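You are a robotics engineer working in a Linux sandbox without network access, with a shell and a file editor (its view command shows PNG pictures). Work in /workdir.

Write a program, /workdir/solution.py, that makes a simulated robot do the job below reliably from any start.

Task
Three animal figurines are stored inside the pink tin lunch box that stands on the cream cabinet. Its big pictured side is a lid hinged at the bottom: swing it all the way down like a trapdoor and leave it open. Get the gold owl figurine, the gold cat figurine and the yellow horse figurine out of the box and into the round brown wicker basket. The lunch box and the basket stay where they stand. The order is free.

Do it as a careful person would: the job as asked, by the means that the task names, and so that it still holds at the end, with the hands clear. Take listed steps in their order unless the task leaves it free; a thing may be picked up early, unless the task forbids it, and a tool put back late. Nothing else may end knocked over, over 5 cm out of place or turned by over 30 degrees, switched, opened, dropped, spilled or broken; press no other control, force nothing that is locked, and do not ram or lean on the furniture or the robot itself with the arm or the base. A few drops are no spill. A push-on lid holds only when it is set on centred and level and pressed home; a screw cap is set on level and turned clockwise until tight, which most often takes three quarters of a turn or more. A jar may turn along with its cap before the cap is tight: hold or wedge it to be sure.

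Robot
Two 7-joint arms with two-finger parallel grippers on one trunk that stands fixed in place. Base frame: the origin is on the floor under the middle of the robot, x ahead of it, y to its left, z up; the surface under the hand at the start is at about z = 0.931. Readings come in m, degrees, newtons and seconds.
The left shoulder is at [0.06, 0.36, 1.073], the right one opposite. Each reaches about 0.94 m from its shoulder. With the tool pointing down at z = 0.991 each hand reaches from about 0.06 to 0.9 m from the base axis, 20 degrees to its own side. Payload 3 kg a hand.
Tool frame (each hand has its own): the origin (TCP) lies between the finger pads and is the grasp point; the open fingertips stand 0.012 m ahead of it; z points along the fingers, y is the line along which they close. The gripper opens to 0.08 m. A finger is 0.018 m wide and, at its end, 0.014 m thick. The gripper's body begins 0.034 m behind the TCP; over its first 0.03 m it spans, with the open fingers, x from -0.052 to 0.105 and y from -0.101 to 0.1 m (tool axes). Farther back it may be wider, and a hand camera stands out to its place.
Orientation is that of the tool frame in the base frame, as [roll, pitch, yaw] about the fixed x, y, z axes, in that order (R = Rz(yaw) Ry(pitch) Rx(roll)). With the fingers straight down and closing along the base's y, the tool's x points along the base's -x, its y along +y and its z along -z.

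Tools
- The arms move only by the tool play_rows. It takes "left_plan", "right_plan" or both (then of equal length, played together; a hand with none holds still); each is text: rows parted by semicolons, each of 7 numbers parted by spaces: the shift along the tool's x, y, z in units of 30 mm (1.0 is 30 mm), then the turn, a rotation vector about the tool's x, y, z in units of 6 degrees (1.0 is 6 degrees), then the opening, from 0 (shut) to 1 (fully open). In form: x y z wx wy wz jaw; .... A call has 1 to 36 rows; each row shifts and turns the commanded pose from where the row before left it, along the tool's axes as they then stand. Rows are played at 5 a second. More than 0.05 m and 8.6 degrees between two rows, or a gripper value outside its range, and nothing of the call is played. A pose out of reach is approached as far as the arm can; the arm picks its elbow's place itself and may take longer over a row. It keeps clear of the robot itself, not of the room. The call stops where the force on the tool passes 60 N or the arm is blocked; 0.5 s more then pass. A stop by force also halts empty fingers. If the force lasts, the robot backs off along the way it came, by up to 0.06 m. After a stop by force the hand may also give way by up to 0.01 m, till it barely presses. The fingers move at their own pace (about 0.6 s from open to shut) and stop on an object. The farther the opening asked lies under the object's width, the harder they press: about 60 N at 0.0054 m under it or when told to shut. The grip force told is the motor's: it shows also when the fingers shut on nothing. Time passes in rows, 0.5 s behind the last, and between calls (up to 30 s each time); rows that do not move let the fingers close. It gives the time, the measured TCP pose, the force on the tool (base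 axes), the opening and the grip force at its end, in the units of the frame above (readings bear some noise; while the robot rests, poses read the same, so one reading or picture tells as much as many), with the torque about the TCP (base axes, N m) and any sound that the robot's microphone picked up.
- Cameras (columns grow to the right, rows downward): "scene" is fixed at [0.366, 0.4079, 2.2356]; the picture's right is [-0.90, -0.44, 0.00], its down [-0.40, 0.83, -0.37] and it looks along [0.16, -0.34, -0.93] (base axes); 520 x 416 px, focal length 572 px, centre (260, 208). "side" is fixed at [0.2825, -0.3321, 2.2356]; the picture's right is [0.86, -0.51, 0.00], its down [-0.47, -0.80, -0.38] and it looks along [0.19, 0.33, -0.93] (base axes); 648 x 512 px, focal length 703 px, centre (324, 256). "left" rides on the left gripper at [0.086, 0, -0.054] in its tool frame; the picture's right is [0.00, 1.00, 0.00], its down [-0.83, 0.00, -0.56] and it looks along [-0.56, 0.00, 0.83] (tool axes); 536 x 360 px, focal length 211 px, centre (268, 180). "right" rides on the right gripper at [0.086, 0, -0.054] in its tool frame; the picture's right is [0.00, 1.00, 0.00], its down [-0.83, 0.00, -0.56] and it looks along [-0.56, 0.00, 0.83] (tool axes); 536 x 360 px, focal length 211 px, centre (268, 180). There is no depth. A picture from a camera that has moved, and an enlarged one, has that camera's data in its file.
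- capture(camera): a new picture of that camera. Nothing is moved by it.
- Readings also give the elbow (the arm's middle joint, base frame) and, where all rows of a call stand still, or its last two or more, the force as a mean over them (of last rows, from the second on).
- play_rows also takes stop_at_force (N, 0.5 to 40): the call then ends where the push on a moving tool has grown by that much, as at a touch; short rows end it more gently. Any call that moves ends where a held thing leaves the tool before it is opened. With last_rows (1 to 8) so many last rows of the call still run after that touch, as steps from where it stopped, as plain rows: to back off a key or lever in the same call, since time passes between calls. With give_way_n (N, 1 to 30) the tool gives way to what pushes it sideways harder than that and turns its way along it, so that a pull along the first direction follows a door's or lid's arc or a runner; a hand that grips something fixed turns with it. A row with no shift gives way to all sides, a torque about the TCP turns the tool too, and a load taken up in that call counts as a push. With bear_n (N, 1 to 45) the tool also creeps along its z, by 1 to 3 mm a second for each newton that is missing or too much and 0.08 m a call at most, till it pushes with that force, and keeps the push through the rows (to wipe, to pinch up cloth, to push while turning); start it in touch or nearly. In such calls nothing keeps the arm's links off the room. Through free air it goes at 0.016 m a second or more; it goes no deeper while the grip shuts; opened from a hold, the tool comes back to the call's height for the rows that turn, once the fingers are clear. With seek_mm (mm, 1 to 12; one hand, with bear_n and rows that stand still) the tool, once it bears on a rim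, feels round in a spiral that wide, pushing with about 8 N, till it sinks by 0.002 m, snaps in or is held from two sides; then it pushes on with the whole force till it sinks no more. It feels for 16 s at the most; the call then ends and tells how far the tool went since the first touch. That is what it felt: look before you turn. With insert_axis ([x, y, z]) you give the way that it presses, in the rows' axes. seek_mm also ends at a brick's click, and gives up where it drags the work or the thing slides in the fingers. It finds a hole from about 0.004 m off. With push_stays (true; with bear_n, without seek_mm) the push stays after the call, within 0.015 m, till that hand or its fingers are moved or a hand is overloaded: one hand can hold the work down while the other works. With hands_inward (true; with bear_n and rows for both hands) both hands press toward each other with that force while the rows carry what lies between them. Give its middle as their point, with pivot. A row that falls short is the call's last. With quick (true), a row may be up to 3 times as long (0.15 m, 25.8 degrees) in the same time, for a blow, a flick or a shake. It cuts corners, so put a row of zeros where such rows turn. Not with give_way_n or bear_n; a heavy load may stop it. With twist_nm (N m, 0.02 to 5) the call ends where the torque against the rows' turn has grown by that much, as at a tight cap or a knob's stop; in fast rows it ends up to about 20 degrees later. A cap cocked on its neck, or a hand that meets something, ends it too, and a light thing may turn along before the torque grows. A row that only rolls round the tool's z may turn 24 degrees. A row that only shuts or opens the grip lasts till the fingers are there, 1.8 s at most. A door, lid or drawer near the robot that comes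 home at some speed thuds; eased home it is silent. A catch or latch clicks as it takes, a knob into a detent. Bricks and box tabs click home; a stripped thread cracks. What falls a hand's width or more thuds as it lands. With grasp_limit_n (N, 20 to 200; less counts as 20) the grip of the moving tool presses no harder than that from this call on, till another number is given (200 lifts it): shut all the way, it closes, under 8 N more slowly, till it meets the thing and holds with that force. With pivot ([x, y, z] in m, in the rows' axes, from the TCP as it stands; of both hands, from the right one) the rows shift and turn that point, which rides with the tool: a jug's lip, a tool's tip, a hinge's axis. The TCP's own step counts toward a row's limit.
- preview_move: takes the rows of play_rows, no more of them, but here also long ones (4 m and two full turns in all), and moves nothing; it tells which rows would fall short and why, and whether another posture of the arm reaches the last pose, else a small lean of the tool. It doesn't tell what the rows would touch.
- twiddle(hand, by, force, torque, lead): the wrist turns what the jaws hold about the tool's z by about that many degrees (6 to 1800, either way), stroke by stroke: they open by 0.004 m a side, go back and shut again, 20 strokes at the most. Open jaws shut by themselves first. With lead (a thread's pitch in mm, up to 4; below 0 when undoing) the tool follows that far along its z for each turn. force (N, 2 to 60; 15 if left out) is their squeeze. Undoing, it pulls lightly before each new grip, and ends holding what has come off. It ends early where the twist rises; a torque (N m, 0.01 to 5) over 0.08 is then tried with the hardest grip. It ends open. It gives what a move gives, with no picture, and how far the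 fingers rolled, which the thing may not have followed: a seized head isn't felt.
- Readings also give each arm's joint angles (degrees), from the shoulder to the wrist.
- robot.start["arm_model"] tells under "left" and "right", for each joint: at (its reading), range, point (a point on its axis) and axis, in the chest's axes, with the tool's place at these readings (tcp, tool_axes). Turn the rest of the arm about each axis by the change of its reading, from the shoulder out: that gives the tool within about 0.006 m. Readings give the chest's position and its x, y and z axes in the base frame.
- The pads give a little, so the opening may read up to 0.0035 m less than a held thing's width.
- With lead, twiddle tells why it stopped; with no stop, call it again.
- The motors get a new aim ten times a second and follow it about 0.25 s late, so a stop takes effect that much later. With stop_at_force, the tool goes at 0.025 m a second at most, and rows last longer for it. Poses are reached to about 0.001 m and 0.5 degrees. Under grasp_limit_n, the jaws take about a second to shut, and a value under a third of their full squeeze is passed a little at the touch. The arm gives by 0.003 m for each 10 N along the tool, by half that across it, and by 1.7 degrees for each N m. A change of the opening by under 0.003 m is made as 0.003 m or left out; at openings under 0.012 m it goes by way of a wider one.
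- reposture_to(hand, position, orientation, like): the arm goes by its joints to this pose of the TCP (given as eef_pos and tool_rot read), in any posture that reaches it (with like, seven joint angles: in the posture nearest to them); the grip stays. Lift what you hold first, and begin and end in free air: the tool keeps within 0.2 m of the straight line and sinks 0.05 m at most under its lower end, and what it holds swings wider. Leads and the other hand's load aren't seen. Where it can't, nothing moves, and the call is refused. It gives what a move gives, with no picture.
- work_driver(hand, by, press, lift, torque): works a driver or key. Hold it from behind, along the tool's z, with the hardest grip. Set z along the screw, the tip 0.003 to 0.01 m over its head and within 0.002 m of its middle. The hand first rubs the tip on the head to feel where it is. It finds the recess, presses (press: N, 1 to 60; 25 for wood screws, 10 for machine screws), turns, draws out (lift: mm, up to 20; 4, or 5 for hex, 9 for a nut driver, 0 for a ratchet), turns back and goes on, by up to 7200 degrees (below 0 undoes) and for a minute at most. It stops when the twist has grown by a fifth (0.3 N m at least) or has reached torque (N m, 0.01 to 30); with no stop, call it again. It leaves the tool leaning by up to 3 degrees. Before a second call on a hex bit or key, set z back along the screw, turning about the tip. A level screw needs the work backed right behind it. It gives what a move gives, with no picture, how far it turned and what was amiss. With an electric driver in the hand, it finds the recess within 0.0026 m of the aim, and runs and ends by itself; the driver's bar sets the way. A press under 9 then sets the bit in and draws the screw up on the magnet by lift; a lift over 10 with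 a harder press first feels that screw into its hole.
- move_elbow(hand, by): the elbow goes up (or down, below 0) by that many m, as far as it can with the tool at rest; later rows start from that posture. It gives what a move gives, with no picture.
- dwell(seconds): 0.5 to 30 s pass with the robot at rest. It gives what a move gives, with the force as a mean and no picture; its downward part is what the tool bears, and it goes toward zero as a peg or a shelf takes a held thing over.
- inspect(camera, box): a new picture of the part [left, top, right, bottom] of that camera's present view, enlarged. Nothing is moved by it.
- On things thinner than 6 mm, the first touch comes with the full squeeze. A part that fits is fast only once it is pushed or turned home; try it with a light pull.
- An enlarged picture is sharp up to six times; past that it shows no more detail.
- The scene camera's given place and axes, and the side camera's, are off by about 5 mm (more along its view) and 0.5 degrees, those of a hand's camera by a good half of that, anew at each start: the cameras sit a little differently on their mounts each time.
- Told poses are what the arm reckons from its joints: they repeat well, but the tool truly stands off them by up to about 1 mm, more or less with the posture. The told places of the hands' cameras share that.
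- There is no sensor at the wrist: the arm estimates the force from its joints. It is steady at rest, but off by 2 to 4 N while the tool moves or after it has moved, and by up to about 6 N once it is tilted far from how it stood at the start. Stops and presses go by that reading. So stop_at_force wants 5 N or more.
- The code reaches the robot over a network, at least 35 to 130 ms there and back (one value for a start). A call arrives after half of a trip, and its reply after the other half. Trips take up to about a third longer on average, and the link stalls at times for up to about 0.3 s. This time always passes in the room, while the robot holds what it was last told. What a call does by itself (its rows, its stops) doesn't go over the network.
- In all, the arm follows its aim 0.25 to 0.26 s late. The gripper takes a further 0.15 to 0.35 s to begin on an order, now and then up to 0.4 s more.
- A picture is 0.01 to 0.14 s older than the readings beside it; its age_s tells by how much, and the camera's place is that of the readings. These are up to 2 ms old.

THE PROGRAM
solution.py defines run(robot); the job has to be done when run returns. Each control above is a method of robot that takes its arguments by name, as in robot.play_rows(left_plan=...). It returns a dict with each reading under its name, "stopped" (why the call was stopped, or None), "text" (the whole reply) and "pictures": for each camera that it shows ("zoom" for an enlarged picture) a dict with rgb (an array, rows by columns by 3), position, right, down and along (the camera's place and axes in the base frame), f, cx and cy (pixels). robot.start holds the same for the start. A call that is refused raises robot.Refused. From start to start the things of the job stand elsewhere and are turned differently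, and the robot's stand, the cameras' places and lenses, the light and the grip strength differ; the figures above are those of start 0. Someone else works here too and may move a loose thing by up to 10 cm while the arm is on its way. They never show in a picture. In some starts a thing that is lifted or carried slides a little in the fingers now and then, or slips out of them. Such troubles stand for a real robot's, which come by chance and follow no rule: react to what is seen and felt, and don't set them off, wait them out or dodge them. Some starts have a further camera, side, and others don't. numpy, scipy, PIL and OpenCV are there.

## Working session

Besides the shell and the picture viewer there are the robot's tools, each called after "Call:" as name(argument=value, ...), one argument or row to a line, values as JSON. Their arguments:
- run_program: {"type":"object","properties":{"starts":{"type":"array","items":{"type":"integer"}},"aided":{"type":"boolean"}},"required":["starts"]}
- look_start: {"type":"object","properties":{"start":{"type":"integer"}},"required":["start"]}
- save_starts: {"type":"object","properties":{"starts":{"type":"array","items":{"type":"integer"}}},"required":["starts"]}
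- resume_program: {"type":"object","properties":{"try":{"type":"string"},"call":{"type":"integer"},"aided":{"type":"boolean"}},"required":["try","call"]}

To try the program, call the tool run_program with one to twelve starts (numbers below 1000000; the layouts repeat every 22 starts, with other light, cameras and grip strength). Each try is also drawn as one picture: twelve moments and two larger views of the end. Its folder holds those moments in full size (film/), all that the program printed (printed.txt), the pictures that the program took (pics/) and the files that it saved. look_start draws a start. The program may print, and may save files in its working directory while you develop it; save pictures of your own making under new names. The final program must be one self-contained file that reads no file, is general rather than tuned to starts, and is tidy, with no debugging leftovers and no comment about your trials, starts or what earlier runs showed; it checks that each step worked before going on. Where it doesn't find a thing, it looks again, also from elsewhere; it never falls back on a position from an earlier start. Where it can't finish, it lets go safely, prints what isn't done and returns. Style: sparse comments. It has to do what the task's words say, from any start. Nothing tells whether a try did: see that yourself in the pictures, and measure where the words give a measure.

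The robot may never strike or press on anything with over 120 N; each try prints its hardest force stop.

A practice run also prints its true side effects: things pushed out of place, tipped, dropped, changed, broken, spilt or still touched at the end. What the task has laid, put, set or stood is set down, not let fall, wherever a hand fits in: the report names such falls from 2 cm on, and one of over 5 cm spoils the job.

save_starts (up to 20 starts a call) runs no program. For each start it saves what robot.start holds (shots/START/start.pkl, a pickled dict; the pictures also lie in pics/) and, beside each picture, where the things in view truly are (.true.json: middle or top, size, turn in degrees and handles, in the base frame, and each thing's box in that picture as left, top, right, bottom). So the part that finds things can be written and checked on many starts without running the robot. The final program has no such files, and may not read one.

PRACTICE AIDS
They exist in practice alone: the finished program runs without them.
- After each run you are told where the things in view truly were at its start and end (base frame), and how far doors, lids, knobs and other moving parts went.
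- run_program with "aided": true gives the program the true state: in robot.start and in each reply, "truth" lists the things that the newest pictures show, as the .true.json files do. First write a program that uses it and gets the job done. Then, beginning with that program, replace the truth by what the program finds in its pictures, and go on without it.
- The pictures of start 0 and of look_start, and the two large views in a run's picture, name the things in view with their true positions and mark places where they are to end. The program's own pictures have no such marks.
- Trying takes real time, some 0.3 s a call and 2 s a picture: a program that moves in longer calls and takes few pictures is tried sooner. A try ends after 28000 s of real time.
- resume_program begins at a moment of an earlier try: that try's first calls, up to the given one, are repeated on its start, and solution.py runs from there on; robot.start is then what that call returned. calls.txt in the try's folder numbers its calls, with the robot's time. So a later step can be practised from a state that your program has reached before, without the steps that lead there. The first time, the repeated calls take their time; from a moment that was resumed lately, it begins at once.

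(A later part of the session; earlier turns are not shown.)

```bash
cd /workdir && cat dev/p8_job.py; cat build.sh; cat dev/harness.py; cat dev/util.py; cat dev/t8.py
```

```text
# ---------------------------------------------------------------- the job

TURN = 3  # setbacks after which another figurine gets its turn


class Job:
    def __init__(self, robot):
        self.rig = Rig(robot)
        self.watch = Watch(self.rig)
        self.room = self.watch.room
        self.lookouts = {hand: self.rig.joints(hand) for hand in HANDS}
        self.setbacks = dict.fromkeys(("lid", *SHAPES), 0.0)
        self.troubles = {}

    def survey(self):
        """Looks round from where the hands are, and if that fails from other places."""
        for share in (0, 0.3, 0.15, 0.6):
            try:
                return self.watch.survey()
            except Trouble:
                for hand in sorted(HANDS, key=self.rig.parked):
                    with suppress(Trouble):
                        self.rig.travel(self.room, hand, share * PARKED + (1 - share) * self.lookouts[hand])
        return self.watch.survey()

    def lid_is_open(self):
        return self.room.box is not None and self.room.box.angle > 84

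    def open_lid(self):
        rig, room = self.rig, self.room
        option, hand, posture = plan_lid(rig, room)
        rig.bring(room, hand, posture)
        self.watch.check(self.watch.glance(hand))
        (above, near, inside, *arc), openings = lid_stroke(room.box, *option)
        rig.set_opening(hand, openings[0])
        for aside in (0, 0.002, -0.002, 0.004):
            shift = aside * room.box.frame[:3, 0]
            rig.move(hand, [shifted(near, shift)], speed=0.06)
            rig.follow(hand, [shifted(inside, shift)], speed=0.015, stop_at_force=6)
            if rig.short_of(hand, shifted(inside, shift)) < 0.005:
                break
        else:
            rig.move(hand, [above], openings=[FULL_OPEN])
            raise Astray("the finger didn't get behind the lid")
        rig.follow(hand, arc, speed=0.05, openings=openings[3:])
        out = shifted(rig.tool(hand), -0.02 * room.box.frame[:3, 0])
        rig.follow(hand, [out], speed=0.012)
        rig.follow(hand, [shifted(out, 0.12 * UP)])
        room.box = replace(room.box, angle=88)
        self.watch.examine(room.box.point(0.02, 0, 0), 0.11)

    def in_basket(self, name):
        return name in self.room.figures and self.room.basket.holds(self.room.figures[name])

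    def advance(self, name):
        """Takes a figurine one stage on: out onto the lid, or into the basket."""
        if name in self.watch.missing:
            self.watch.search(name)
            return
        transfer = plan_transfer(self.rig, self.room, self.room.figures[name], self.setbacks[name] // TURN)
        self.rig.bring(self.room, transfer.hand, transfer.posture)
        transfer = self.line_up(name, transfer)
        try:
            self.grip(name, transfer)
            self.carry(name, transfer)
        except Trouble:
            self.watch.lose(name)
            raise
        finally:
            self.let_go(name, transfer.hand)
        self.confirm(name, transfer)

    def line_up(self, name, transfer):
        """Looks at the figurine once more and centres the fingers on it."""
        rig, watch, hand, planned = self.rig, self.watch, transfer.hand, self.room.figures[name]
        rig.move(hand, [transfer.ready])
        watch.check(watch.glance(hand))
        score, seen = watch.compare(planned, [watch.look(hand, planned.middle, 0.07)], 0.003)
        grasp = seen.frame @ np.linalg.inv(planned.frame) @ transfer.grasp
        off = to_local(transfer.grasp, grasp[:3, 3])
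        if score < LIKELY or abs(off[1]) > 0.004 or norm(off) > 0.005 + 0.001 * min(self.setbacks[name], 3):
            watch.lose(name)
            raise Trouble(f"the {name} isn't where it was")
        shift = off[1] * transfer.grasp[:3, 1]
        self.room.figures[name] = planned.shifted(shift)
        return replace(transfer, grasp=shifted(transfer.grasp, shift),
                       way=[shifted(transfer.way[0], shift), *transfer.way[1:]])

    def grip(self, name, transfer):
        rig, hand = self.rig, transfer.hand
        rig.set_opening(hand, transfer.opening)
        rig.move(hand, [backed_off(transfer.grasp), backed_off(transfer.grasp, 0.04)], speed=0.06)
        rig.follow(hand, [transfer.grasp], speed=0.025, stop_at_force=7)
        if rig.short_of(hand, transfer.grasp) > 0.005:
            raise Trouble(f"the hand didn't get to the {name}")
        rig.set_opening(hand, 0, grasp_limit_n=40)
        least = transfer.width - (0.008 if transfer.basket else 0.014)
        if not max(least, 0.004) < rig.width(hand) < transfer.width + 0.006:
            raise Trouble(f"the {name} wasn't gripped")

    def carry(self, name, transfer):
        rig, room, hand, figure = self.rig, self.room, transfer.hand, self.room.figures[name]
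        start, width, trail = rig.tool(hand), rig.width(hand), []

        def go(way):
            for corner in way:
                if abs(rig.width(hand) - width) > 0.003 and len(trail) < 2:
                    raise Trouble(f"the {name} slid in the fingers")
                rig.move(hand, [corner], speed=0.06 if rig.short_of(hand, corner) < 0.1 else 0.12)
                if transfer.basket:
                    trail.append(corner)

        def note_place():
            room.figures[name] = replace(figure, frame=rig.tool(hand) @ np.linalg.inv(start) @ figure.frame)

        def go_over_basket():
            go(transfer.way)
            note_place()
            self.watch.check_basket(self.watch.glance(hand))
            return room.basket.foot - transfer.basket.foot

        try:
            if transfer.basket:
                shift = go_over_basket()
                if norm(shift) > 0.01:
                    transfer = plan_onward(rig, room, room.figures[name], transfer)
                    shift = go_over_basket()
                transfer = replace(transfer, way=[shifted(transfer.way[-1], shift)], goal=shifted(transfer.goal, shift))
            go(transfer.way)
            self.set_down(hand, transfer.goal, 0.001 if transfer.fall else 0.004)
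        except Trouble:
            rig.settle()
            if rig.width(hand) > 0.003:
                for other in filter(self.in_basket, room.without(name).figures):
                    self.watch.lose(other)
                rig.follow(hand, trail[::-1], speed=0.08)
                here = rig.tool(hand)
                rig.follow(hand, [shifted(here, (start[2, 3] - here[2, 3]) * UP)], stop_at_force=6)
            raise
        finally:
            note_place()

    def set_down(self, hand, goal, beyond):
        rig = self.rig
        for _ in range(3):
            before = rig.short_of(hand, goal)
            if before > 0.025:
                rig.follow(hand, [shifted(goal, 0.012 * UP)], speed=0.025, stop_at_force=7)
            if rig.width(hand) < 0.003:
                raise Trouble("the figurine slipped from the fingers")
            if rig.short_of(hand, goal) < 0.025:
                rig.follow(hand, [shifted(goal, -beyond * UP)], speed=0.012, stop_at_force=6)
                return
            if before - rig.short_of(hand, goal) < 0.006:
                break
        raise Trouble("something is in the way where the figurine should stand")

    def let_go(self, name, hand):
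        rig = self.rig
        rig.set_opening(hand, rig.width(hand) + 0.012 if rig.opening[hand] == 0 else rig.opening[hand])
        rig.follow(hand, plan_retreat(self.room.without(name), rig.tool(hand), rig.opening[hand]), speed=0.08)
        rig.set_opening(hand, FULL_OPEN)

    def confirm(self, name, transfer):
        """Looks whether the figurine is where it was put; after the last one, whether all are in the basket."""
        watch, figure = self.watch, settled(self.room.figures[name], self.room)
        watch.lose(name)
        watch.check([watch.look(transfer.hand)])
        score, _ = watch.compare(figure, [watch.look(transfer.hand, figure.middle, 0.08)], 0.003)
        if score > LIKELY:
            watch.regain(figure)
        if not self.undone():
            watch.examine(self.room.basket.foot, 0.09)

    def undone(self):
        return ["lid"] * (not self.lid_is_open()) + [name for name in SHAPES if not self.in_basket(name)]

    def rank(self, name):
        """The lid comes first, then a figurine just lost. The rest take turns, those outside the box ahead."""
        figure = self.room.figures.get(name)
        just_lost = not figure and not isinstance(self.troubles.get(name), Stuck)
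        return name != "lid", not just_lost, self.setbacks[name] // TURN, bool(figure and self.room.box.holds(figure))

    def work(self):
        self.survey()
        while hopeful := [name for name in self.undone() if self.setbacks[name] < 5 * TURN]:
            name = min(hopeful, key=self.rank)
            self.troubles.pop(name, None)
            try:
                if name == "lid":
                    self.open_lid()
                elif self.lid_is_open():
                    self.advance(name)
                else:
                    return
                self.setbacks[name] += 0.25
            except Trouble as why:
                self.troubles[name] = why
                self.setbacks[name] += TURN if isinstance(why, Stuck) else 1
                if isinstance(why, Astray):
                    self.survey()

    def finish(self):
        for hand in HANDS:
            try:
                self.rig.park(self.room, hand)
            except Trouble as why:
                print(f"The {hand} arm isn't drawn back: {why}.")
        for name in self.undone():
            lack = "the lid isn't open" if name == "lid" else f"the {name} isn't in the basket"
            print(f"Not done: {lack} ({self.troubles.get(name, 'not got to')}).")


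def run(robot):
    job = Job(robot)
    try:
        job.work()
    except Trouble as why:
        print(f"Giving up: {why}.")
    job.finish()
#!/bin/bash
# ./build.sh [dev|<extra dev files>]
cd /workdir; cat dev/p[0-9]*.py > solution.py
if [ -n "$1" ]; then cat dev/aid_common.py dev/harness.py >> solution.py; for x in "$@"; do [ "$x" != dev ] && cat dev/$x.py >> solution.py; done; fi
python -c "import ast;ast.parse(open('solution.py').read())" && wc -l solution.py

# ======== DEV HARNESS
import pickle,time,builtins,traceback,functools
_log=open("log.txt","w")
def log(*a): builtins.print(*a,file=_log,flush=True)
np.set_printoptions(precision=4, suppress=True, linewidth=200)
T={}; DATA=[]; JOB=[]; LABEL=['']; EVENTS=[]
def absorb(rep):
    for t in rep.get('truth',[]):
        if 'figurine' in t['name'] and t['size'][2]>0.1: continue
        T[t['name']]=t
def _call(s,control,_old=Rig.call,**kw):
    try: rep=_old(s,control,**kw)
    except Trouble as e: log('   !!',e); EVENTS.append('refused'); raise
    absorb(rep); s.ncalls=getattr(s,'ncalls',0)+1
    if control in('play_rows','reposture_to'):
        h=kw.get('hand') or ('left' if 'left_plan' in kw else 'right')
        log('     #%d'%s.ncalls,control[:4],h[0],rep['clock'],rep[h+'_eef_pos'],'F',rep[h+'_ft_force'],'w',rep[h+'_gripper_width'],'q',s.joints(h).round().astype(int),
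              'dq %d'%np.abs(s.joints(h)-kw['like']).max() if 'like' in kw else '',JOB and 'gap %.3f'%s.gaps(JOB[0].room,h,s.arms[h].centres(s.joints(h)[None]))[0,:-len(HAND_OUTLINE)].min(),(rep['stopped'] or '')[:75])
    return rep
Rig.call=_call
def _look(s,camera,target=None,radius=None,_old=Watch.look):
    v=_old(s,camera,target,radius); rig=s.rig; p=dict(rig.state['pictures']['zoom']); p['rgb']=cv2.imencode('.png',p['rgb'])[1]
    DATA.append(dict(label=LABEL[-1],cam=camera,pic=p,truth=dict(T),tools={h:rig.tool(h) for h in HANDS},q={h:rig.joints(h) for h in HANDS},w={h:rig.width(h) for h in HANDS},
        offset=s.offsets[v.index].copy(),white=s.whites[v.index],room=dump_room(s.room)))
    log('     pic',len(DATA)-1,camera,'zoom' if radius else ''); return v
Watch.look=_look
def dump_room(r): return dict(table=r.table,box=r.box and (r.box.frame,r.box.scale,r.box.angle),basket=r.basket and (r.basket.foot,r.basket.radius,r.basket.height),shelf=r.shelf,top=r.top,edges=r.edges,figures={n:(f.frame,f.scale) for n,f in r.figures.items()})
def fig_err(f):
    t=T.get(f.name+' figurine')
    if not t: return '%s at %s up %.2f'%(f.name,f.middle.round(3),f.frame[2,2])
    if t['tilt']>10 or not f.upright: return '%s lying? est %s up %.2f true %s tilt %s'%(f.name,f.middle.round(3),f.frame[2,2],t['centre'],t['tilt'])
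    g=true_fig(f.name,t); head=lambda f:to_world(f.frame,f.scale*np.array([f.shape.grips[0].point]))[0]
    return '%s err %s %.0fdeg'%(f.name,((head(f)-head(g))*1000).round(1),norm(twist(f.frame,g.frame)))
def errs():
    r=JOB[0].room; out=[]
    if r.box and 'lunch box lid' in T:
        t=true_box(T); b=r.box; out.append('box err %s true %s'%(np.r_[to_local(t.frame,b.frame[:3,3])*1000,twist(t.frame,b.frame)[2],(b.scale-t.scale)*100,b.angle-t.angle].round(1),t.frame[:2,3]))
    elif r.box: out.append('box %s %.1f'%(r.box.frame[:3,3].round(4),r.box.angle))
    if r.basket and 'wicker basket' in T:
        t=T['wicker basket']; k=r.basket; out.append('basket err %s true %s'%((np.r_[k.foot[:2]-t['centre'][:2],k.foot[2]-t['foot_top_z'][0],k.radius-t['size'][0]/2,k.height-t['size'][2]]*1000).round(1),t['centre'][:2]))
    elif r.basket: out.append('basket %s'%r.basket.foot.round(4))
    return ' '.join(out)
def trace(owner,name,after=None,before=lambda *a:''):
    old=globals()[name] if owner is None else getattr(owner,name)
    def new(*a,**k):
        t0=time.process_time(); LABEL.append(name+' '+str(before(*a)))
        try: r=old(*a,**k)
        except Trouble as e:
            log(LABEL[-1],'TROUBLE',e)
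            if not hasattr(e,'seen'): e.seen=1; EVENTS.append(f'#{JOB[0].rig.ncalls} {LABEL[-1]}: {str(e)[:70]}')
            raise
        finally: lab=LABEL.pop()
        log(lab,'%.1fs'%(time.process_time()-t0),after(r,*a) if after else ''); return r
    if owner is None: globals()[name]=new
    else: setattr(owner,name,new)
def tr(t,*a): return t and 'hand %s lean %.0f w %.4f open %.4f fall %.3f cost %.1f %s goal %s'%(t.hand,np.degrees(np.arccos(-t.grasp[2,2])),t.width,t.opening,t.fall,t.cost,'BASKET' if t.basket else 'LID',t.goal[:3,3].round(3))
trace(None,'best_fit',lambda r,*a:'%s share %.2f n %d'%(type(r.thing).__name__,r.share,r.count))
trace(None,'plan_transfer',tr); trace(None,'plan_onward',tr); trace(None,'plan_lid',lambda r,*a:r[:2]); trace(None,'plan_views',lambda r,*a:r[0])
trace(None,'find_figure',lambda r,*a:'%.2f %s'%(r[0],fig_err(r[1])))
trace(Watch,'compare',lambda r,*a:'%.2f %s | prior %s'%(r[0],fig_err(r[1]),fig_err(a[1])))
trace(Watch,'take_box',lambda r,*a:'%.2f '%r.share+errs())
trace(None,'refit',lambda r,*a:'%s share %.2f n %d views %d'%(type(r.thing).__name__,r.share,r.count,len(a[2])))
for n in('find_basket','check_basket','survey'): trace(Watch,n,lambda r,*a:errs())
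trace(Watch,'find_furniture',lambda r,s,*a:(s.room.shelf is not None and to_local(s.room.top,s.room.shelf[:3,3]).round(3),np.round(s.room.edges,3)))
trace(Watch,'examine',lambda r,*a:len(r),lambda s,p,r,*h:(p.round(3),r)); trace(Job,'open_lid')
for n in('line_up','grip','carry','let_go','confirm','advance'): trace(Job,n,None,lambda s,n,*a:n)
def _init(s,robot,_old=Job.__init__): _old(s,robot); JOB.append(s)
Job.__init__=_init
def run(robot,_old=run):
    absorb(robot.start)
    try: _old(robot)
    except BaseException: log(traceback.format_exc()); raise
    finally:
        pickle.dump(DATA,open('data.pkl','wb')); builtins.print('events:',EVENTS,'cpu %.0f'%time.process_time())
import json,glob,pickle,sys,os
sys.path.insert(0,'/workdir')
import numpy as np,cv2
from mont import mont
np.set_printoptions(precision=4, suppress=True, linewidth=200)
for f in sorted(glob.glob('/workdir/%s/p[0-9]*.py'%os.environ.get('SRC','dev'))): exec(compile(open(f).read(),f,'exec'))
exec(open('/workdir/dev/aid_common.py').read())
def load_truth(s):
    T={};B=[]
    for k in (s%22,s%22+22):
        for f in glob.glob(f'/workdir/shots/{k}/pics/*.true.json'):
            for t in json.load(open(f))['things']:
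                T[t['name']]=t
    return T
def load_start(s): return pickle.load(open(f'/workdir/shots/{s}/start.pkl','rb'))
def load_pic(f):
    f=f.replace('.png','').replace('.json','')
    c={k:np.array(v) if isinstance(v,list) else v for k,v in json.load(open(f+'.json')).items()}
    c['rgb']=cv2.imread(f+'.png')[...,::-1].copy(); return c
def proj(c,P):
    d=np.asarray(P)-c['position']; z=d@c['along']
    return np.stack([c['cx']+c['f']*(d@c['right'])/z,c['cy']+c['f']*(d@c['down'])/z],-1)-0.5
SPH=unit(np.random.default_rng(0).normal(size=(400,3)))
def draw_fig(im,c,fig,k=1,col=(0,255,0)):
    sh=fig.shape
    ring=heading(np.arange(0,360,15.))*sh.foot_radius
    for P in [np.vstack([ring,ring+sh.foot_height*UP])]+[m+(SPH*s)@turn(EY,p).T for m,s,p in sh.parts]:
        u=(proj(c,to_world(fig.frame,P*fig.scale))+0.5)*k-0.5
        cv2.polylines(im,[cv2.convexHull((u*16).astype(np.int32))],True,col,1,cv2.LINE_AA,4)
def load_data(run):
    D=pickle.load(open(glob.glob(f'/workdir/runs/{run}*/data.pkl')[0] if not os.path.exists(run) else run,'rb'))
    for d in D: d['pic']['rgb']=cv2.imdecode(d['pic']['rgb'],1); d['pic']['camera']=d['cam']
    return D
class FakeRobot:
    Refused=ValueError
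    def __init__(s,start): s.start=start
_RIG=[]
def rig_at(start):
    if not _RIG: _RIG.append(Rig(FakeRobot(load_start(0))))
    _RIG[0].state=dict(start); return _RIG[0]
def rig_of(d):
    st={}
    for h in HANDS:
        st[h+'_eef_pos']=d['tools'][h][:3,3]; st[h+'_tool_rot']=Rotation.from_matrix(d['tools'][h][:3,:3]).as_euler('xyz',degrees=True); st[h+'_joint angles']=d['q'][h]; st[h+'_gripper_width']=d['w'][h]
    return rig_at(st)
def overlay(rgb,view,things,room,k=1):
    im=cv2.resize((rgb*(0.55+0.45*view.free[...,None])).astype(np.uint8),None,fx=k,fy=k,interpolation=cv2.INTER_CUBIC)
    for t in things:
        s=t.outline(view.eye)[0][visible_strokes(t,view,room.with_thing(t)),0]
        for u in (view.project(s)+0.5)*k-0.5: cv2.circle(im,tuple((u*16).astype(int)),16,(0,255,255),-1,cv2.LINE_AA,4)
    return im
def box_err(b,t): return np.r_[to_local(t.frame,b.frame[:3,3])*1000,twist(t.frame,b.frame)[2],(b.scale-t.scale)*100,b.angle-t.angle].round(1)
import re
CAM=[0.004,0.004,0.008,0.35,0.35,0.35]*2+[0.002,0.002,0.004,0.2,0.2,0.2]*2
RUNS=['006_start3']+[f'007_start{s}' for s in (44,49,51,52,56,62,63)]
def calibrated(run):
    "data with d['view'] white-balanced and calibrated against the true box"
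    D=load_data(run); white={}
    for d in D:
        v=d['view']=View(d['cam'],d['pic'],rig_of(d).balls_before(d['cam']))
        if d['cam'] not in white: white[d['cam']]=v.commonest_tone(lattice(pose(0.93*UP),np.arange(0.4,0.85,0.015),np.arange(-0.4,0.3,0.015)))
        v.tones-=white[d['cam']]
    f=f'/tmp/cal_{run}.npy'
    if not os.path.exists(f):
        off=np.zeros((4,6)); cov=np.diag(np.r_[0.0007,0.0007,0.0007,0.5,0.003,0.3,CAM]**2)
        for pat in ('start|shut|gap','opened|inside|out_readyfull_horse','in_readyfull_horse','out_readyfull_cat','in_readyfull_cat','out_readyfull_owl'):
            X=[d for d in D if re.match(pat,d['label'])]
            if not X: continue
            room=true_room(X[-1]['truth']); c=np.diag(np.r_[0.0007,0.0007,0.0007,0.5,0.003,0.3,CAM]**2); c[6:,6:]=cov[6:,6:]
            r=fit_edges(Fit(room.box,c,off),[d['view'] for d in X],room,(0.006,0.005,0.003,0.002,0.002)); cov,off=r.covariance,r.offsets
        np.save(f,off)
    off=np.load(f)
    for d in D: d['view'].frame=d['view'].corrected(off[d['view'].index])
    return D
from util import *
import time
def scenario(k,kind,rng):
    room=true_room(load_truth(k)); room.box.angle=88.2
    name=rng.choice(list(SHAPES)); f=room.figures[name]
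    for n,a in zip([n for n in SHAPES if n!=name],(0,120)):
        room.figures[n]=replace(room.figures[n],frame=pose(room.basket.foot+0.032*heading(a)+0.005*UP,room.figures[n].frame[:3,:3]))
    ST=stances(name,f.scale,kind in 'ABE')
    for _ in range(5000):
        if kind=='A': g=f.shifted(-f.frame[:3,3])
        else: g=ST[rng.integers(len(ST))]
        if kind in 'ABC': p=room.box.point(rng.uniform(0.0,0.07),rng.uniform(-.09,.09),0)
        else: p=room.box.point(rng.uniform(-0.25,0.05),rng.uniform(-.35,.17),0)
        p[2]=room.level(p); g=g.shifted(p); b=g.balls()
        if (room.without(name).distance(b[:,:3]+0.001*UP,floors=False)-b[:,3]).min()>0 and room.inland(p)>0.03 and not room.basket.holds(g) and (kind in 'ABC')==room.box.holds(g) and (kind not in 'AB' or to_local(room.box.frame,p)[0]>0.023): break
    room.figures[name]=g
    return room,g
def where(room,g): return '%s n%.3f v%+.3f dir%4.0f'%(g.name[0],*to_local(room.box.frame,g.middle)[:2],np.degrees(np.arctan2(*(room.box.frame[:3,:3].T@g.frame[:3,0 if g.upright else 2])[1::-1])))
def gdesc(t,room):
    z=room.box.frame[:3,:3].T@t[:3,:3]
    return 'tilt%3.0f xz%+.1f yaw%4.0f roll%3.0f h%.3f'%(np.degrees(np.arccos(-z[2,2])),z[2,0],np.degrees(np.arctan(-z[0,1]/z[1,1])),np.degrees(np.arcsin(z[2,1])),t[2,3]-room.table)
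if __name__=='__main__':
  rig=rig_at(load_start(0))
  for h in HANDS: rig.state[h+'_joint angles']=PARKED
  for kind in sys.argv[1]:
    for i in eval(sys.argv[2]):
        rng=np.random.default_rng(i+100); room,g=scenario(i%22,kind,rng); t0=time.time()
        try:
            t=plan_transfer(rig,room,g,True)
            r='%s %s c%.1f pinch %.1f w%.3f gap %.4f fall %.3f '%(t.hand[0],'BASKET' if t.basket else 'lid',t.cost,pinch(g,0,t.grasp[None])[3][0],t.width,room.without(g.name).clearance(t.grasp,np.vstack([PALM,finger_balls(t.opening)])),t.fall)+gdesc(t.grasp,room)
        except Trouble as e: r='NONE !!!!'
        print(kind,i,where(room,g),'%.0fs'%(time.time()-t0),r,flush=True)
```

```bash
cd /workdir && cp solution.py /workdir/bak/solution_030.py && ./build.sh dev
```

```text
2197 solution.py
```

Call:
run_program(
  starts=[131,135],
)

```text
start 131: the program ran to its end; ended at 353 s after 226 calls; force stops 0; side effects: none; picture: runs/031_start131/film.png
truly, at the start (base frame, m): lunch box lid middle [0.712, 0.062, 1.01], turned to 7.0 degrees (shut 0.0, open 90.0); owl figurine middle [0.75, 0.125, 0.969], turned -95.0 degrees; wicker basket middle [0.561, -0.225, 0.971], turned -168.0 degrees; horse figurine middle [0.753, 0.059, 0.965], turned -95.0 degrees; cat figurine middle [0.742, -0.005, 0.972], turned -95.0 degrees; paperback book middle [0.55, 0.468, 1.054], turned -5.0 degrees; paperback book middle [0.557, 0.49, 1.054], turned -5.0 degrees; paperback book middle [0.557, 0.514, 1.054], turned -5.0 degrees; lunch box middle [0.766, 0.058, 1.022], turned -95.0 degrees; paperback book middle [0.554, 0.537, 1.054], turned -5.0 degrees; paperback book middle [0.559, 0.562, 1.054], turned -5.0 degrees
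truly, at the end (base frame, m): lunch box lid middle [0.641, 0.069, 0.93], turned to 88.2 degrees (shut 0.0, open 90.0); owl figurine middle [0.548, -0.184, 0.971], turned -100.0 degrees; wicker basket middle [0.559, -0.225, 0.971], turned -166.0 degrees; horse figurine middle [0.588, -0.223, 0.967], turned -92.0 degrees; cat figurine middle [0.541, -0.257, 0.974], turned -72.0 degrees; paperback book middle [0.55, 0.468, 1.054], turned -5.0 degrees; paperback book middle [0.557, 0.49, 1.054], turned -5.0 degrees; paperback book middle [0.557, 0.514, 1.054], turned -5.0 degrees; paperback book middle [0.554, 0.537, 1.054], turned -5.0 degrees; paperback book middle [0.559, 0.562, 1.054], turned -5.0 degrees; paperback book middle [0.559, 0.585, 1.054], turned -5.0 degrees; paperback book middle [0.563, 0.61, 1.054], turned -5.0 degrees; paperback book middle [0.567, 0.633, 1.054], turned -5.0 degrees
truly, parts that move: lunch box lid turns from 0 (shut) to 90 (open) degrees: 7 at the start, 7 to 88.2 on the way, 88.2 at the end
events: [] cpu 74

start 135: the program ran to its end; ended at 2206 s after 1341 calls; force stops 0; side effects: none; picture: runs/031_start135/film.png
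truly, at the start (base frame, m): lunch box lid middle [0.623, 0.225, 1.031], turned to 7.1 degrees (shut 0.0, open 90.0); wicker basket middle [0.823, -0.026, 0.986], turned -151.0 degrees; horse figurine middle [0.659, 0.225, 0.978], turned -90.0 degrees; cat figurine middle [0.659, 0.16, 0.985], turned -90.0 degrees; paperback book middle [0.542, 0.577, 1.071], turned 0.0 degrees; paperback book middle [0.546, 0.6, 1.071], turned 0.0 degrees; paperback book middle [0.545, 0.624, 1.071], turned 0.0 degrees; lunch box middle [0.68, 0.225, 1.045], turned -90.0 degrees; paperback book middle [0.539, 0.647, 1.071], turned 0.0 degrees
truly, at the end (base frame, m): lunch box lid middle [0.546, 0.224, 0.946], turned to 88.2 degrees (shut 0.0, open 90.0); owl figurine middle [0.706, -0.122, 0.954], turned 48.0 degrees; wicker basket middle [0.826, -0.027, 0.986], turned -153.0 degrees; horse figurine middle [0.785, -0.024, 0.98], turned -91.0 degrees; cat figurine middle [0.829, -0.063, 0.987], turned -75.0 degrees; paperback book middle [0.542, 0.577, 1.071], turned 0.0 degrees; paperback book middle [0.546, 0.6, 1.071], turned 0.0 degrees; paperback book middle [0.545, 0.624, 1.071], turned 0.0 degrees; paperback book middle [0.539, 0.647, 1.071], turned 0.0 degrees; paperback book middle [0.542, 0.672, 1.071], turned 0.0 degrees; paperback book middle [0.54, 0.695, 1.071], turned 0.0 degrees; paperback book middle [0.542, 0.72, 1.071], turned 0.0 degrees
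truly, parts that move: lunch box lid turns from 0 (shut) to 90 (open) degrees: 7.1 at the start, 7.1 to 88.2 on the way, 88.2 at the end
"#425 take_box : the lunch box wasn't found", "#461 examine (array([ 0.826, -0.032,  0.936]), 0.09): the lunch box isn't as expected", "#466 take_box : the lunch box wasn't found", "#504 examine (array([ 0.826, -0.032,  0.936]), 0.09): the lunch box isn't as expected", "#509 take_box : the lunch box wasn't found", "#545 examine (array([ 0.827, -0.032,  0.936]), 0.09): the lunch box isn't as expected", "#550 take_box : the lunch box wasn't found", "#586 examine (array([ 0.826, -0.032,  0.936]), 0.09): the lunch box isn't as expected", "#591 take_box : the lunch box wasn't found", "#628 examine (array([ 0.826, -0.032,  0.936]), 0.09): the lunch box isn't as expected", "#643 take_box : the lunch box wasn't found", "#643 take_box : the lunch box wasn't found", "#677 examine (array([ 0.826, -0.032,  0.936]), 0.09): the lunch box isn't as expected", "#682 take_box : the lunch box wasn't found", "#716 examine (array([ 0.826, -0.032,  0.937]), 0.09): the lunch box isn't as expected", "#721 take_box : the lunch box wasn't found", "#758 examine (array([ 0.826, -0.032,  0.937]), 0.09): the lunch box isn't as expected", "#763 take_box : the lunch box wasn't found", '#831 carry owl: stopped in row 9 (right hand): the held thing left the tool; the comma', "#870 line_up owl: the lunch box isn't as expected", "#875 take_box : the lunch box wasn't found", "#906 line_up owl: the lunch box isn't as expected", "#911 take_box : the lunch box wasn't found", "#941 line_up owl: the lunch box isn't as expected", "#946 take_box : the lunch box wasn't found", "#973 line_up owl: the lunch box isn't as expected", "#978 take_box : the lunch box wasn't found", '#1015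 carry owl: stopped in row 9 (right hand): the held thing left the tool; the comma', '#1058 carry owl: stopped in row 5 (right hand): the held thing left the tool; the comma', "#1086 examine (array([ 0.71 , -0.126,  0.955]), 0.08): the lunch box isn't as expected", "#1124 examine (array([ 0.709, -0.126,  0.956]), 0.08): the lunch box isn't as expected", "#1162 examine (array([ 0.709, -0.126,  0.955]), 0.08): the lunch box isn't as expected", "#1197 examine (array([ 0.709, -0.126,  0.956]), 0.08): the lunch box isn't as expected", "#1233 examine (array([ 0.71 , -0.126,  0.955]), 0.08): the lunch box isn't as expected", "#1278 line_up owl: the lunch box isn't as expected", "#1283 take_box : the lunch box wasn't found", "#1313 line_up owl: the lunch box isn't as expected", "#1318 take_box : the lunch box wasn't found"] cpu 910
```

```bash
cd /workdir && grep -v '^     #' runs/031_start135/log.txt | cut -c1-220 | head -70; grep -n "isn't as expected" runs/031_start135/log.txt | head -3
```

```text
     pic 0 scene 
best_fit  0.0s Fingers share 0.98 n 60
     pic 1 right 
best_fit  0.0s Fingers share 1.00 n 60
     pic 2 left 
     pic 3 side 
best_fit  1.3s Box share 0.36 n 330
take_box  0.0s 0.54 box [0.6467 0.2607 0.9214] 7.1
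find_furniture  0.0s (array([-0.182,  0.239,  0.   ]), array([-0.23 ,  0.33 , -0.485]))
best_fit  0.6s Basket share 0.54 n 265
best_fit  0.6s Basket share 0.26 n 206
best_fit  0.6s Basket share 0.26 n 265
find_basket  1.7s box [0.6467 0.2607 0.9214] 7.1 basket [ 0.8228 -0.0252  0.9164]
plan_views  0.2s left
     pic 4 left 
     pic 5 left zoom
     pic 6 left 
     pic 7 left zoom
best_fit  1.1s Box share 0.68 n 154
best_fit  1.1s Box share 0.51 n 174
best_fit  1.1s Box share 0.67 n 154
best_fit  1.1s Box share 0.48 n 159
best_fit  1.1s Box share 0.41 n 169
best_fit  1.1s Box share 0.36 n 185
take_box  TROUBLE the lunch box wasn't found
best_fit  0.6s Box share 0.66 n 158
take_box  0.0s 0.92 box [0.6331 0.2248 0.943 ] 6.7 basket [ 0.8228 -0.0252  0.9164]
best_fit  0.1s Box share 0.93 n 152
take_box  0.0s 0.93 box [0.6333 0.2251 0.9439] 7.0 basket [ 0.8228 -0.0252  0.9164]
best_fit  2.2s Box share 0.39 n 102
best_fit  0.1s Box share 0.91 n 93
best_fit  0.1s Basket share 0.78 n 346
find_basket  0.1s box [0.6333 0.2251 0.9439] 7.0 basket [ 0.8232 -0.0256  0.9389]
find_furniture  0.0s (array([-0.182,  0.249,  0.   ]), array([-0.22 ,  0.32 , -0.415]))
survey  15.2s box [0.6333 0.2251 0.9439] 7.0 basket [ 0.8232 -0.0256  0.9389]
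plan_lid  0.3s ((10, -0.075, 1), 'left')
     pic 8 left 
best_fit  0.3s Box share 0.79 n 42
refit  0.3s Box share 0.80 n 41 views 1
     pic 9 scene 
     pic 10 side 
best_fit  1.0s Box share 0.59 n 193
refit  1.1s Box share 0.58 n 192 views 3
refit  0.0s Basket share 0.00 n 0 views 0
     pic 11 scene 
     pic 12 side 
best_fit  0.4s Basket share 0.74 n 160
refit  0.5s Basket share 0.73 n 160 views 3
check_basket  0.5s box [0.6338 0.2251 0.9439] 7.0 basket [ 0.8232 -0.0262  0.9389]
plan_views  0.1s left
     pic 13 left 
     pic 14 left zoom
     pic 15 left 
     pic 16 left zoom
best_fit  0.1s Box share 0.92 n 89
refit  0.1s Box share 0.92 n 89 views 2
refit  0.0s Basket share 0.00 n 0 views 0
     pic 17 scene 
     pic 18 side 
best_fit  0.6s Basket share 0.67 n 241
refit  0.6s Basket share 0.64 n 241 views 4
check_basket  0.7s box [0.6378 0.2243 0.9437] 88.2 basket [ 0.8232 -0.0266  0.9389]
find_figure  3.5s 0.83 cat at [0.66  0.159 0.977] up 1.00
find_figure  7.1s 0.71 horse at [0.665 0.225 0.977] up 1.00
find_figure  5.7s 0.67 owl at [0.66  0.291 0.976] up 1.00
examine (array([0.654, 0.225, 0.944]), 0.11) 17.3s 0
open_lid  21.2s 
plan_transfer  0.9s hand right lean 45 w 0.0105 open 0.0305 fall 0.000 cost 0.0 LID goal [0.491 0.176 1.009]
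     pic 19 right 
best_fit  0.1s Box share 1.00 n 26
317:confirm cat TROUBLE the lunch box isn't as expected
318:advance cat TROUBLE the lunch box isn't as expected
359:examine (array([ 0.825, -0.028,  0.939]), 0.09) TROUBLE the lunch box isn't as expected
```

View /workdir/runs/031_start135/film.png

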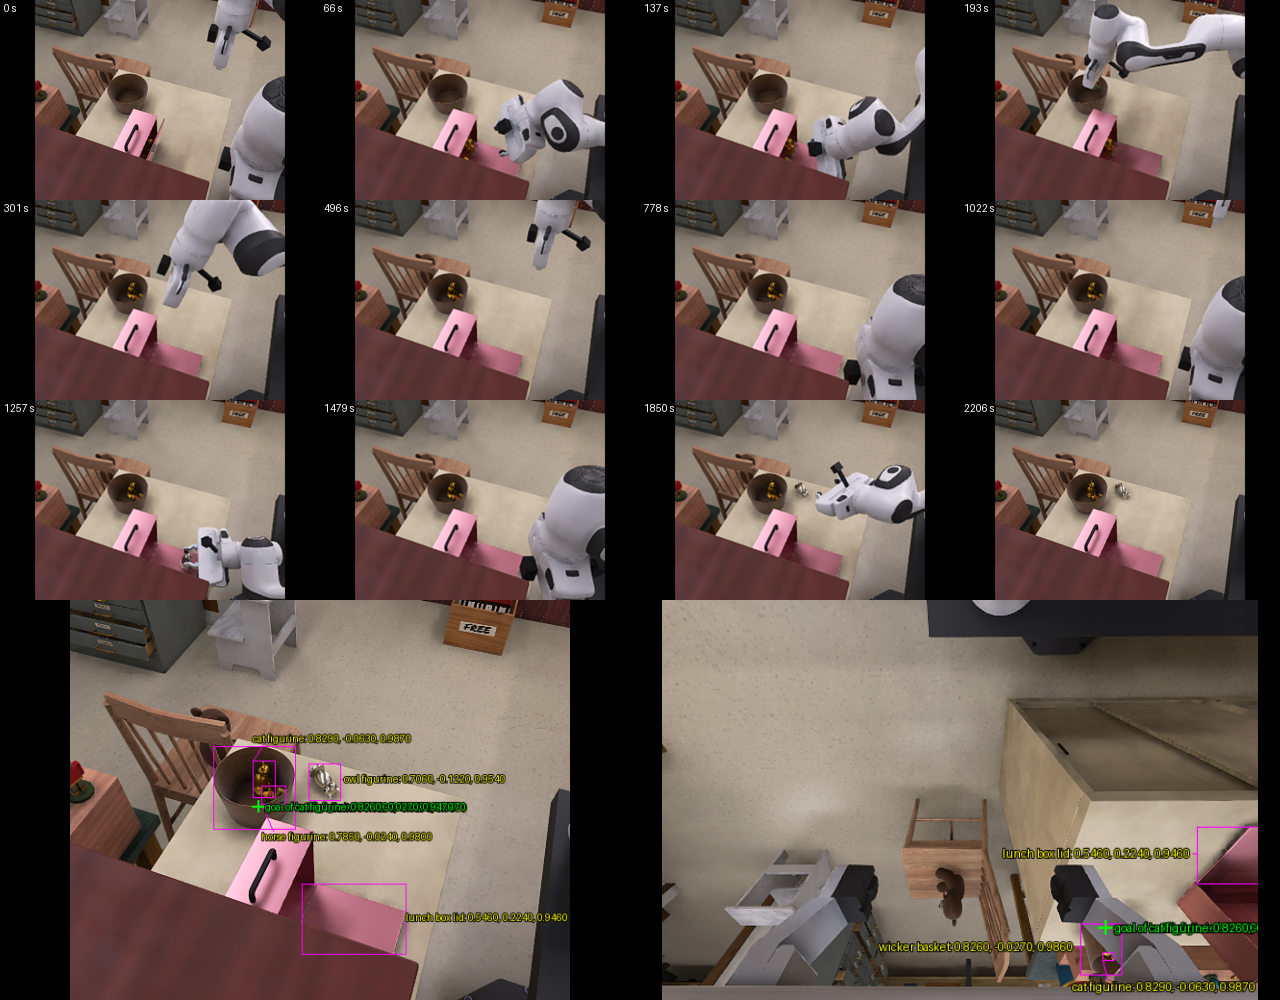

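```bash
cd /workdir && sed -n 300,362p runs/031_start135/log.txt | grep -v '^     #' | cut -c1-200; sed -n 1,200p dev/p6_sight.py; cat dev/pics.py
```

```text
     pic 58 right 
refit  0.0s Basket share 0.97 n 31 views 1
check_basket  0.0s box [0.6371 0.2255 0.9437] 88.0 basket [ 0.8225 -0.0255  0.9389]
carry cat 0.1s 
let_go cat 0.0s 
     pic 59 right 
refit  0.0s Box share 0.00 n 0 views 1
     pic 60 scene 
     pic 61 side 
best_fit  1.5s Box share 0.60 n 179
refit  1.6s Box share 0.54 n 180 views 3
confirm cat TROUBLE the lunch box isn't as expected
advance cat TROUBLE the lunch box isn't as expected
     pic 62 scene 
     pic 63 right 
     pic 64 left 
     pic 65 side 
best_fit  1.0s Box share 0.68 n 260
take_box  0.0s 0.72 box [0.6354 0.2239 0.9439] 87.8 basket [ 0.8225 -0.0255  0.9389]
best_fit  1.5s Basket share 0.75 n 193
find_basket  1.5s box [0.6354 0.2239 0.9439] 87.8 basket [ 0.8239 -0.0287  0.9389]
plan_views  0.2s right
     pic 66 right 
     pic 67 right zoom
     pic 68 right 
     pic 69 right zoom
best_fit  0.2s Box share 0.95 n 173
take_box  0.0s 0.95 box [0.6354 0.2255 0.9436] 88.3 basket [ 0.8239 -0.0287  0.9389]
best_fit  3.8s Box share 0.51 n 101
best_fit  0.1s Box share 0.95 n 82
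best_fit  0.3s Basket share 0.78 n 316
find_basket  0.3s box [0.6354 0.2255 0.9436] 88.3 basket [ 0.8245 -0.0278  0.9386]
survey  8.4s box [0.6354 0.2255 0.9436] 88.3 basket [ 0.8245 -0.0278  0.9386]
plan_views  0.1s right
     pic 70 right 
     pic 71 right zoom
     pic 72 right 
     pic 73 right zoom
refit  0.0s Box share 0.00 n 0 views 1
     pic 74 scene 
     pic 75 side 
best_fit  2.2s Box share 0.54 n 169
refit  2.3s Box share 0.54 n 169 views 4
examine (array([ 0.825, -0.028,  0.939]), 0.09) TROUBLE the lunch box isn't as expected
advance cat TROUBLE the lunch box isn't as expected
     pic 76 scene 
     pic 77 right 
# ---------------------------------------------------------------- pictures

CAMERAS = ("scene", "side", *HANDS)
MERIT = attrgetter("merit")
WIDE, NARROW = (0.025, 0.018, 0.012, 0.008), (0.008, 0.005, 0.003, 0.002)
MEDIUM = (0.012, *NARROW)
TO_TONES = np.array([[1 / 3, 1 / 3, 1 / 3], [1, -1, 0], [0, -1, 1]], np.float32).T


def ramp(value, no, yes):
    """Runs from -1 at no to 1 at yes."""
    return np.clip(2 * (value - no) / (yes - no) - 1, -1, 1)


def sample(image, pixels):
    spots = np.clip(pixels, -99, 9999).astype(np.float32).reshape(len(pixels), -1, 2)
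    return cv2.remap(image, spots, None, cv2.INTER_LINEAR).reshape(pixels.shape[:-1] + image.shape[2:])


def lattice(frame, xs, ys):
    return to_world(frame, np.stack(np.meshgrid(xs, ys, 0.0, indexing="ij"), -1)[:, :, 0])


def camera_frame(picture):
    return aim(picture["position"], np.array(picture["along"]), np.array(picture["right"]))


class View:
    """A picture as tones: the logarithms of brightness, red over green and blue over green."""

    def __init__(self, camera, picture, robot_balls):
        self.index = CAMERAS.index(camera)
        self.told = camera_frame(picture)
        self.frame = self.told
        self.focal, self.centre = picture["f"], np.array([picture["cx"], picture["cy"]]) - 0.5
        rgb = cv2.GaussianBlur(np.asarray(picture["rgb"], np.float32), (0, 0), 0.8)
        self.glare = (rgb.max(-1) > 250).astype(np.float32)
        self.tones, self.plain = np.log(rgb + 12) @ TO_TONES, (rgb + 12) @ TO_TONES
        away = robot_balls[:, :3] - self.eye
        cover = np.sqrt(excess(norm(away) ** 2, robot_balls[:, 3] ** 2))
        free = (self.rays(4) @ away.T < cover).all(-1)
        self.free = cv2.resize(free.astype(np.float32), rgb.shape[1::-1], interpolation=cv2.INTER_NEAREST)

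    @property
    def eye(self):
        return self.frame[:3, 3]

    def corrected(self, offset):
        return self.told @ pose(offset[:3], turn(offset[3:], 1))

    def rays(self, step):
        rows, columns = self.tones.shape[:2]
        pixels = np.stack(np.meshgrid(np.arange(0, columns, step), np.arange(0, rows, step)), -1) + (step - 1) / 2
        flat = (pixels - self.centre) / self.focal
        return unit(np.dstack([flat, np.ones(flat.shape[:2])])) @ self.frame[:3, :3].T

    def project(self, points, frame=None):
        local = to_local(self.frame if frame is None else frame, points)
        return self.centre + self.focal * local[..., :2] / np.maximum(local[..., 2:], 1e-4)

    def pixels_per_metre(self, points):
        return self.focal / np.maximum(to_local(self.frame, points)[..., 2], 0.02)

    def commonest_tone(self, points):
        """The commonest of the brighter tones at the points; None if few of them are in sight."""
        pixels = self.project(points.reshape(-1, 3))
        tones = sample(self.tones, pixels)[sample(self.free * (1 - self.glare), pixels) > 0.99]
        if len(tones) < 40:
            return None
        tones = tones[tones[:, 0] > np.percentile(tones[:, 0], 95) - 0.4]
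        tones = tones[::1 + len(tones) // 400]
        alike = norm((tones[:, None] - tones) / (0.25, 0.03, 0.03)) < 1
        return tones[alike[alike.sum(1).argmax()]].mean(0)

    def find_edges(self, strokes, span):
        """Looks across each stroke for an edge. Gives the normals, the distances in pixels, and which had one."""
        ends = self.project(strokes)
        along = unit(ends[:, 1] - ends[:, 0])
        normals = along[:, ::-1] * (1, -1)
        reach = np.maximum(span * self.pixels_per_metre(strokes[:, 0]), 3)[:, None]
        share = np.linspace(-1, 1, 49)
        spots = (ends[:, None, :1] + (reach * share)[..., None, None] * normals[:, None, None]
                 + np.linspace(-3, 3, 4)[:, None] * along[:, None, None])
        step = (np.maximum(reach / 24, 1) * normals)[:, None, None]
        ahead, behind = sample(self.plain, spots + step).mean(2), sample(self.plain, spots - step).mean(2)
        contrast = norm((ahead - behind) * (1, 2, 2)) / ahead[..., :1].mean(1).clip(12)
        peaks = (contrast == ndimage.maximum_filter1d(contrast, 3, axis=1)) & (np.abs(share) < 1) & (contrast > 0.05)
        merit = peaks * contrast / (contrast + 0.2) * np.exp(-share ** 2)
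        return normals, reach[:, 0] * share[merit.argmax(1)], peaks.any(1)


def visible_strokes(thing, view, room):
    strokes, shown = thing.outline(view.eye)
    pixels = view.project(strokes[:, 0])
    inside = (pixels > 4).all(1) & (pixels < np.array(view.free.shape[::-1]) - 5).all(1)
    shown = np.flatnonzero(shown & inside & (sample(view.free, pixels) > 0.99))
    return shown[room.shows(view.eye, strokes[shown, 0])]


def in_sight(figure, views, room):
    others = room.without(figure.name)
    return all(len(visible_strokes(figure, view, others)) > 0.4 * figure.outline(view.eye)[1].sum() for view in views)


@dataclass
class Fit:
    """A thing with its covariance. If the cameras' offsets are found with it, they follow it in the covariance."""
    thing: object
    covariance: np.ndarray
    offsets: np.ndarray = None
    share: float = 0.0  # of the visible outline that met an edge
    count: int = 0

    @property
    def merit(self):
        return self.share * self.count / (self.count + 20)


def edge_equations(prior, change, view, room, span):
    """For each visible stroke: how it moves with the unknowns, its distance to an edge, its scale, if it has one."""
    def slopes(places):
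        return ((np.array(places) - view.project(strokes[:, 0])) * normals).sum(-1).T / 1e-5

    own = len(change) - (0 if prior.offsets is None else prior.offsets.size)
    slot = slice(own + 6 * view.index, own + 6 * view.index + 6)
    if prior.offsets is not None:
        view.frame = view.corrected(prior.offsets[view.index] + change[slot])
    thing = prior.thing.changed(change[:own])
    shown = visible_strokes(thing, view, room.with_thing(thing))
    jacobian = np.zeros((len(shown), len(change)))
    if not len(shown):
        return jacobian, [], [], np.zeros(0, bool)
    strokes = thing.outline(view.eye)[0][shown]
    normals, distances, found = view.find_edges(strokes, span)
    jacobian[:, :own] = slopes([view.project(prior.thing.changed(change[:own] + step).outline(view.eye)[0][shown, 0])
                                for step in 1e-5 * np.eye(own)])
    if prior.offsets is not None:
        offset = prior.offsets[view.index] + change[slot]
        jacobian[:, slot] = slopes([view.project(strokes[:, 0], view.corrected(offset + step))
                                    for step in 1e-5 * np.eye(6)])
    return jacobian, distances, view.pixels_per_metre(strokes[:, 0]), found


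def fit_edges(prior, views, room, spans, change=None):
    """Draws the outline onto the edges in the views: an iterated Kalman update with a narrowing search."""
    change = np.zeros(len(prior.covariance)) if change is None else change
    for span in spans:
        columns = zip(*(edge_equations(prior, change, view, room, span) for view in views))
        jacobian, distances, scales, found = map(np.concatenate, columns)
        if len(found) < 15:
            return replace(prior, share=0.0, count=0)
        targets = distances + jacobian @ change
        for width in (0.8, 0.5, 0.3, 0.25):
            misses = targets - jacobian @ change
            weights = found * (1 + (misses / (width * np.maximum(span * scales, 3))) ** 2) ** -2
            weights /= 1 + ((0.001 + 0.1 * span) * scales) ** 2
            information = np.linalg.inv(prior.covariance) + jacobian.T * weights @ jacobian
            change = np.linalg.solve(information, jacobian.T * weights @ targets)
    offsets = None if prior.offsets is None else prior.offsets + change[-prior.offsets.size:].reshape(-1, 6)
    share = (found & (np.abs(misses) < 0.7 + 0.0005 * scales)).mean()
    return Fit(prior.thing.changed(change), np.linalg.inv(information), offsets, share, len(found))


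def best_fit(prior, views, room, spans, tries, enough=0.85):
    """Fits from several first guesses, till one is good."""
    draws = np.random.default_rng(3).multivariate_normal(np.zeros(len(prior.covariance)), prior.covariance, tries - 1)
    best = fit_edges(prior, views, room, spans)
    for change in 0.7 * draws:
        if best.share > enough or not best.count:
            break
        best = max(best, fit_edges(prior, views, room, spans, change), key=MERIT)
    return best


def refit(thing, play, views, room):
    """Fits a thing where it was, or near by if that is clearly better."""
    fit = fit_edges(Fit(thing, play / 100), views, room, NARROW[2:]) if views else Fit(thing, play)
    if fit.count > 25 and fit.share < 0.88:
        moved = best_fit(Fit(thing, play), views, room, NARROW, 8, 0.9)
        if moved.share > fit.share + 0.08 and moved.count > 0.8 * fit.count:
            return moved
    return fit


def spread(*sigmas):
    return np.diag(np.hstack(sigmas) ** 2)


def pink(view):
    light, red, blue = cv2.split(view.tones)
    return np.minimum(ramp(0.5 * red + blue + 0.12 * np.minimum(light, 0), 0.02, 0.1),
                      ramp(light + red, -0.9, -0.5))


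def brown(view):
    light, red, blue = cv2.split(view.tones)
    return np.minimum.reduce([ramp(light, -0.45, -0.75), ramp(red, -0.05, 0.08), ramp(red + blue, 0.65, 0.45)])


def votes(views, maps, points):
import sys; sys.path.insert(0,'/workdir/dev')
from show import *
def room_of(d):
    r=d['room']; return Room(r['table'],r['box'] and Box(*r['box']),r['basket'] and Basket(*r['basket']),r['shelf'],{n:Figure(n,*f) for n,f in r['figures'].items()},r['top'],r['edges'])
def view_of(d):
    v=View(d['cam'],d['pic'],rig_of(d).balls_before(d['cam'])); v.frame=v.corrected(d['offset'])
    if d['white'] is not None: v.tones-=d['white']
    return v
if __name__=='__main__':
    L=[]
    for a in sys.argv[1:]:
        run,idx=a.split(':'); D=load_data(run)
        for i in map(int,idx.split(',')):
            d=D[i]; r=room_of(d); L.append((overlay(d['pic']['rgb'],view_of(d),[t for t in (r.box,r.basket,*r.figures.values()) if t],r),f"{run[-3:]} {i} {d['label'][:24]}"))
    sheet(L,'a',3 if len(L)!=4 else 2)
```

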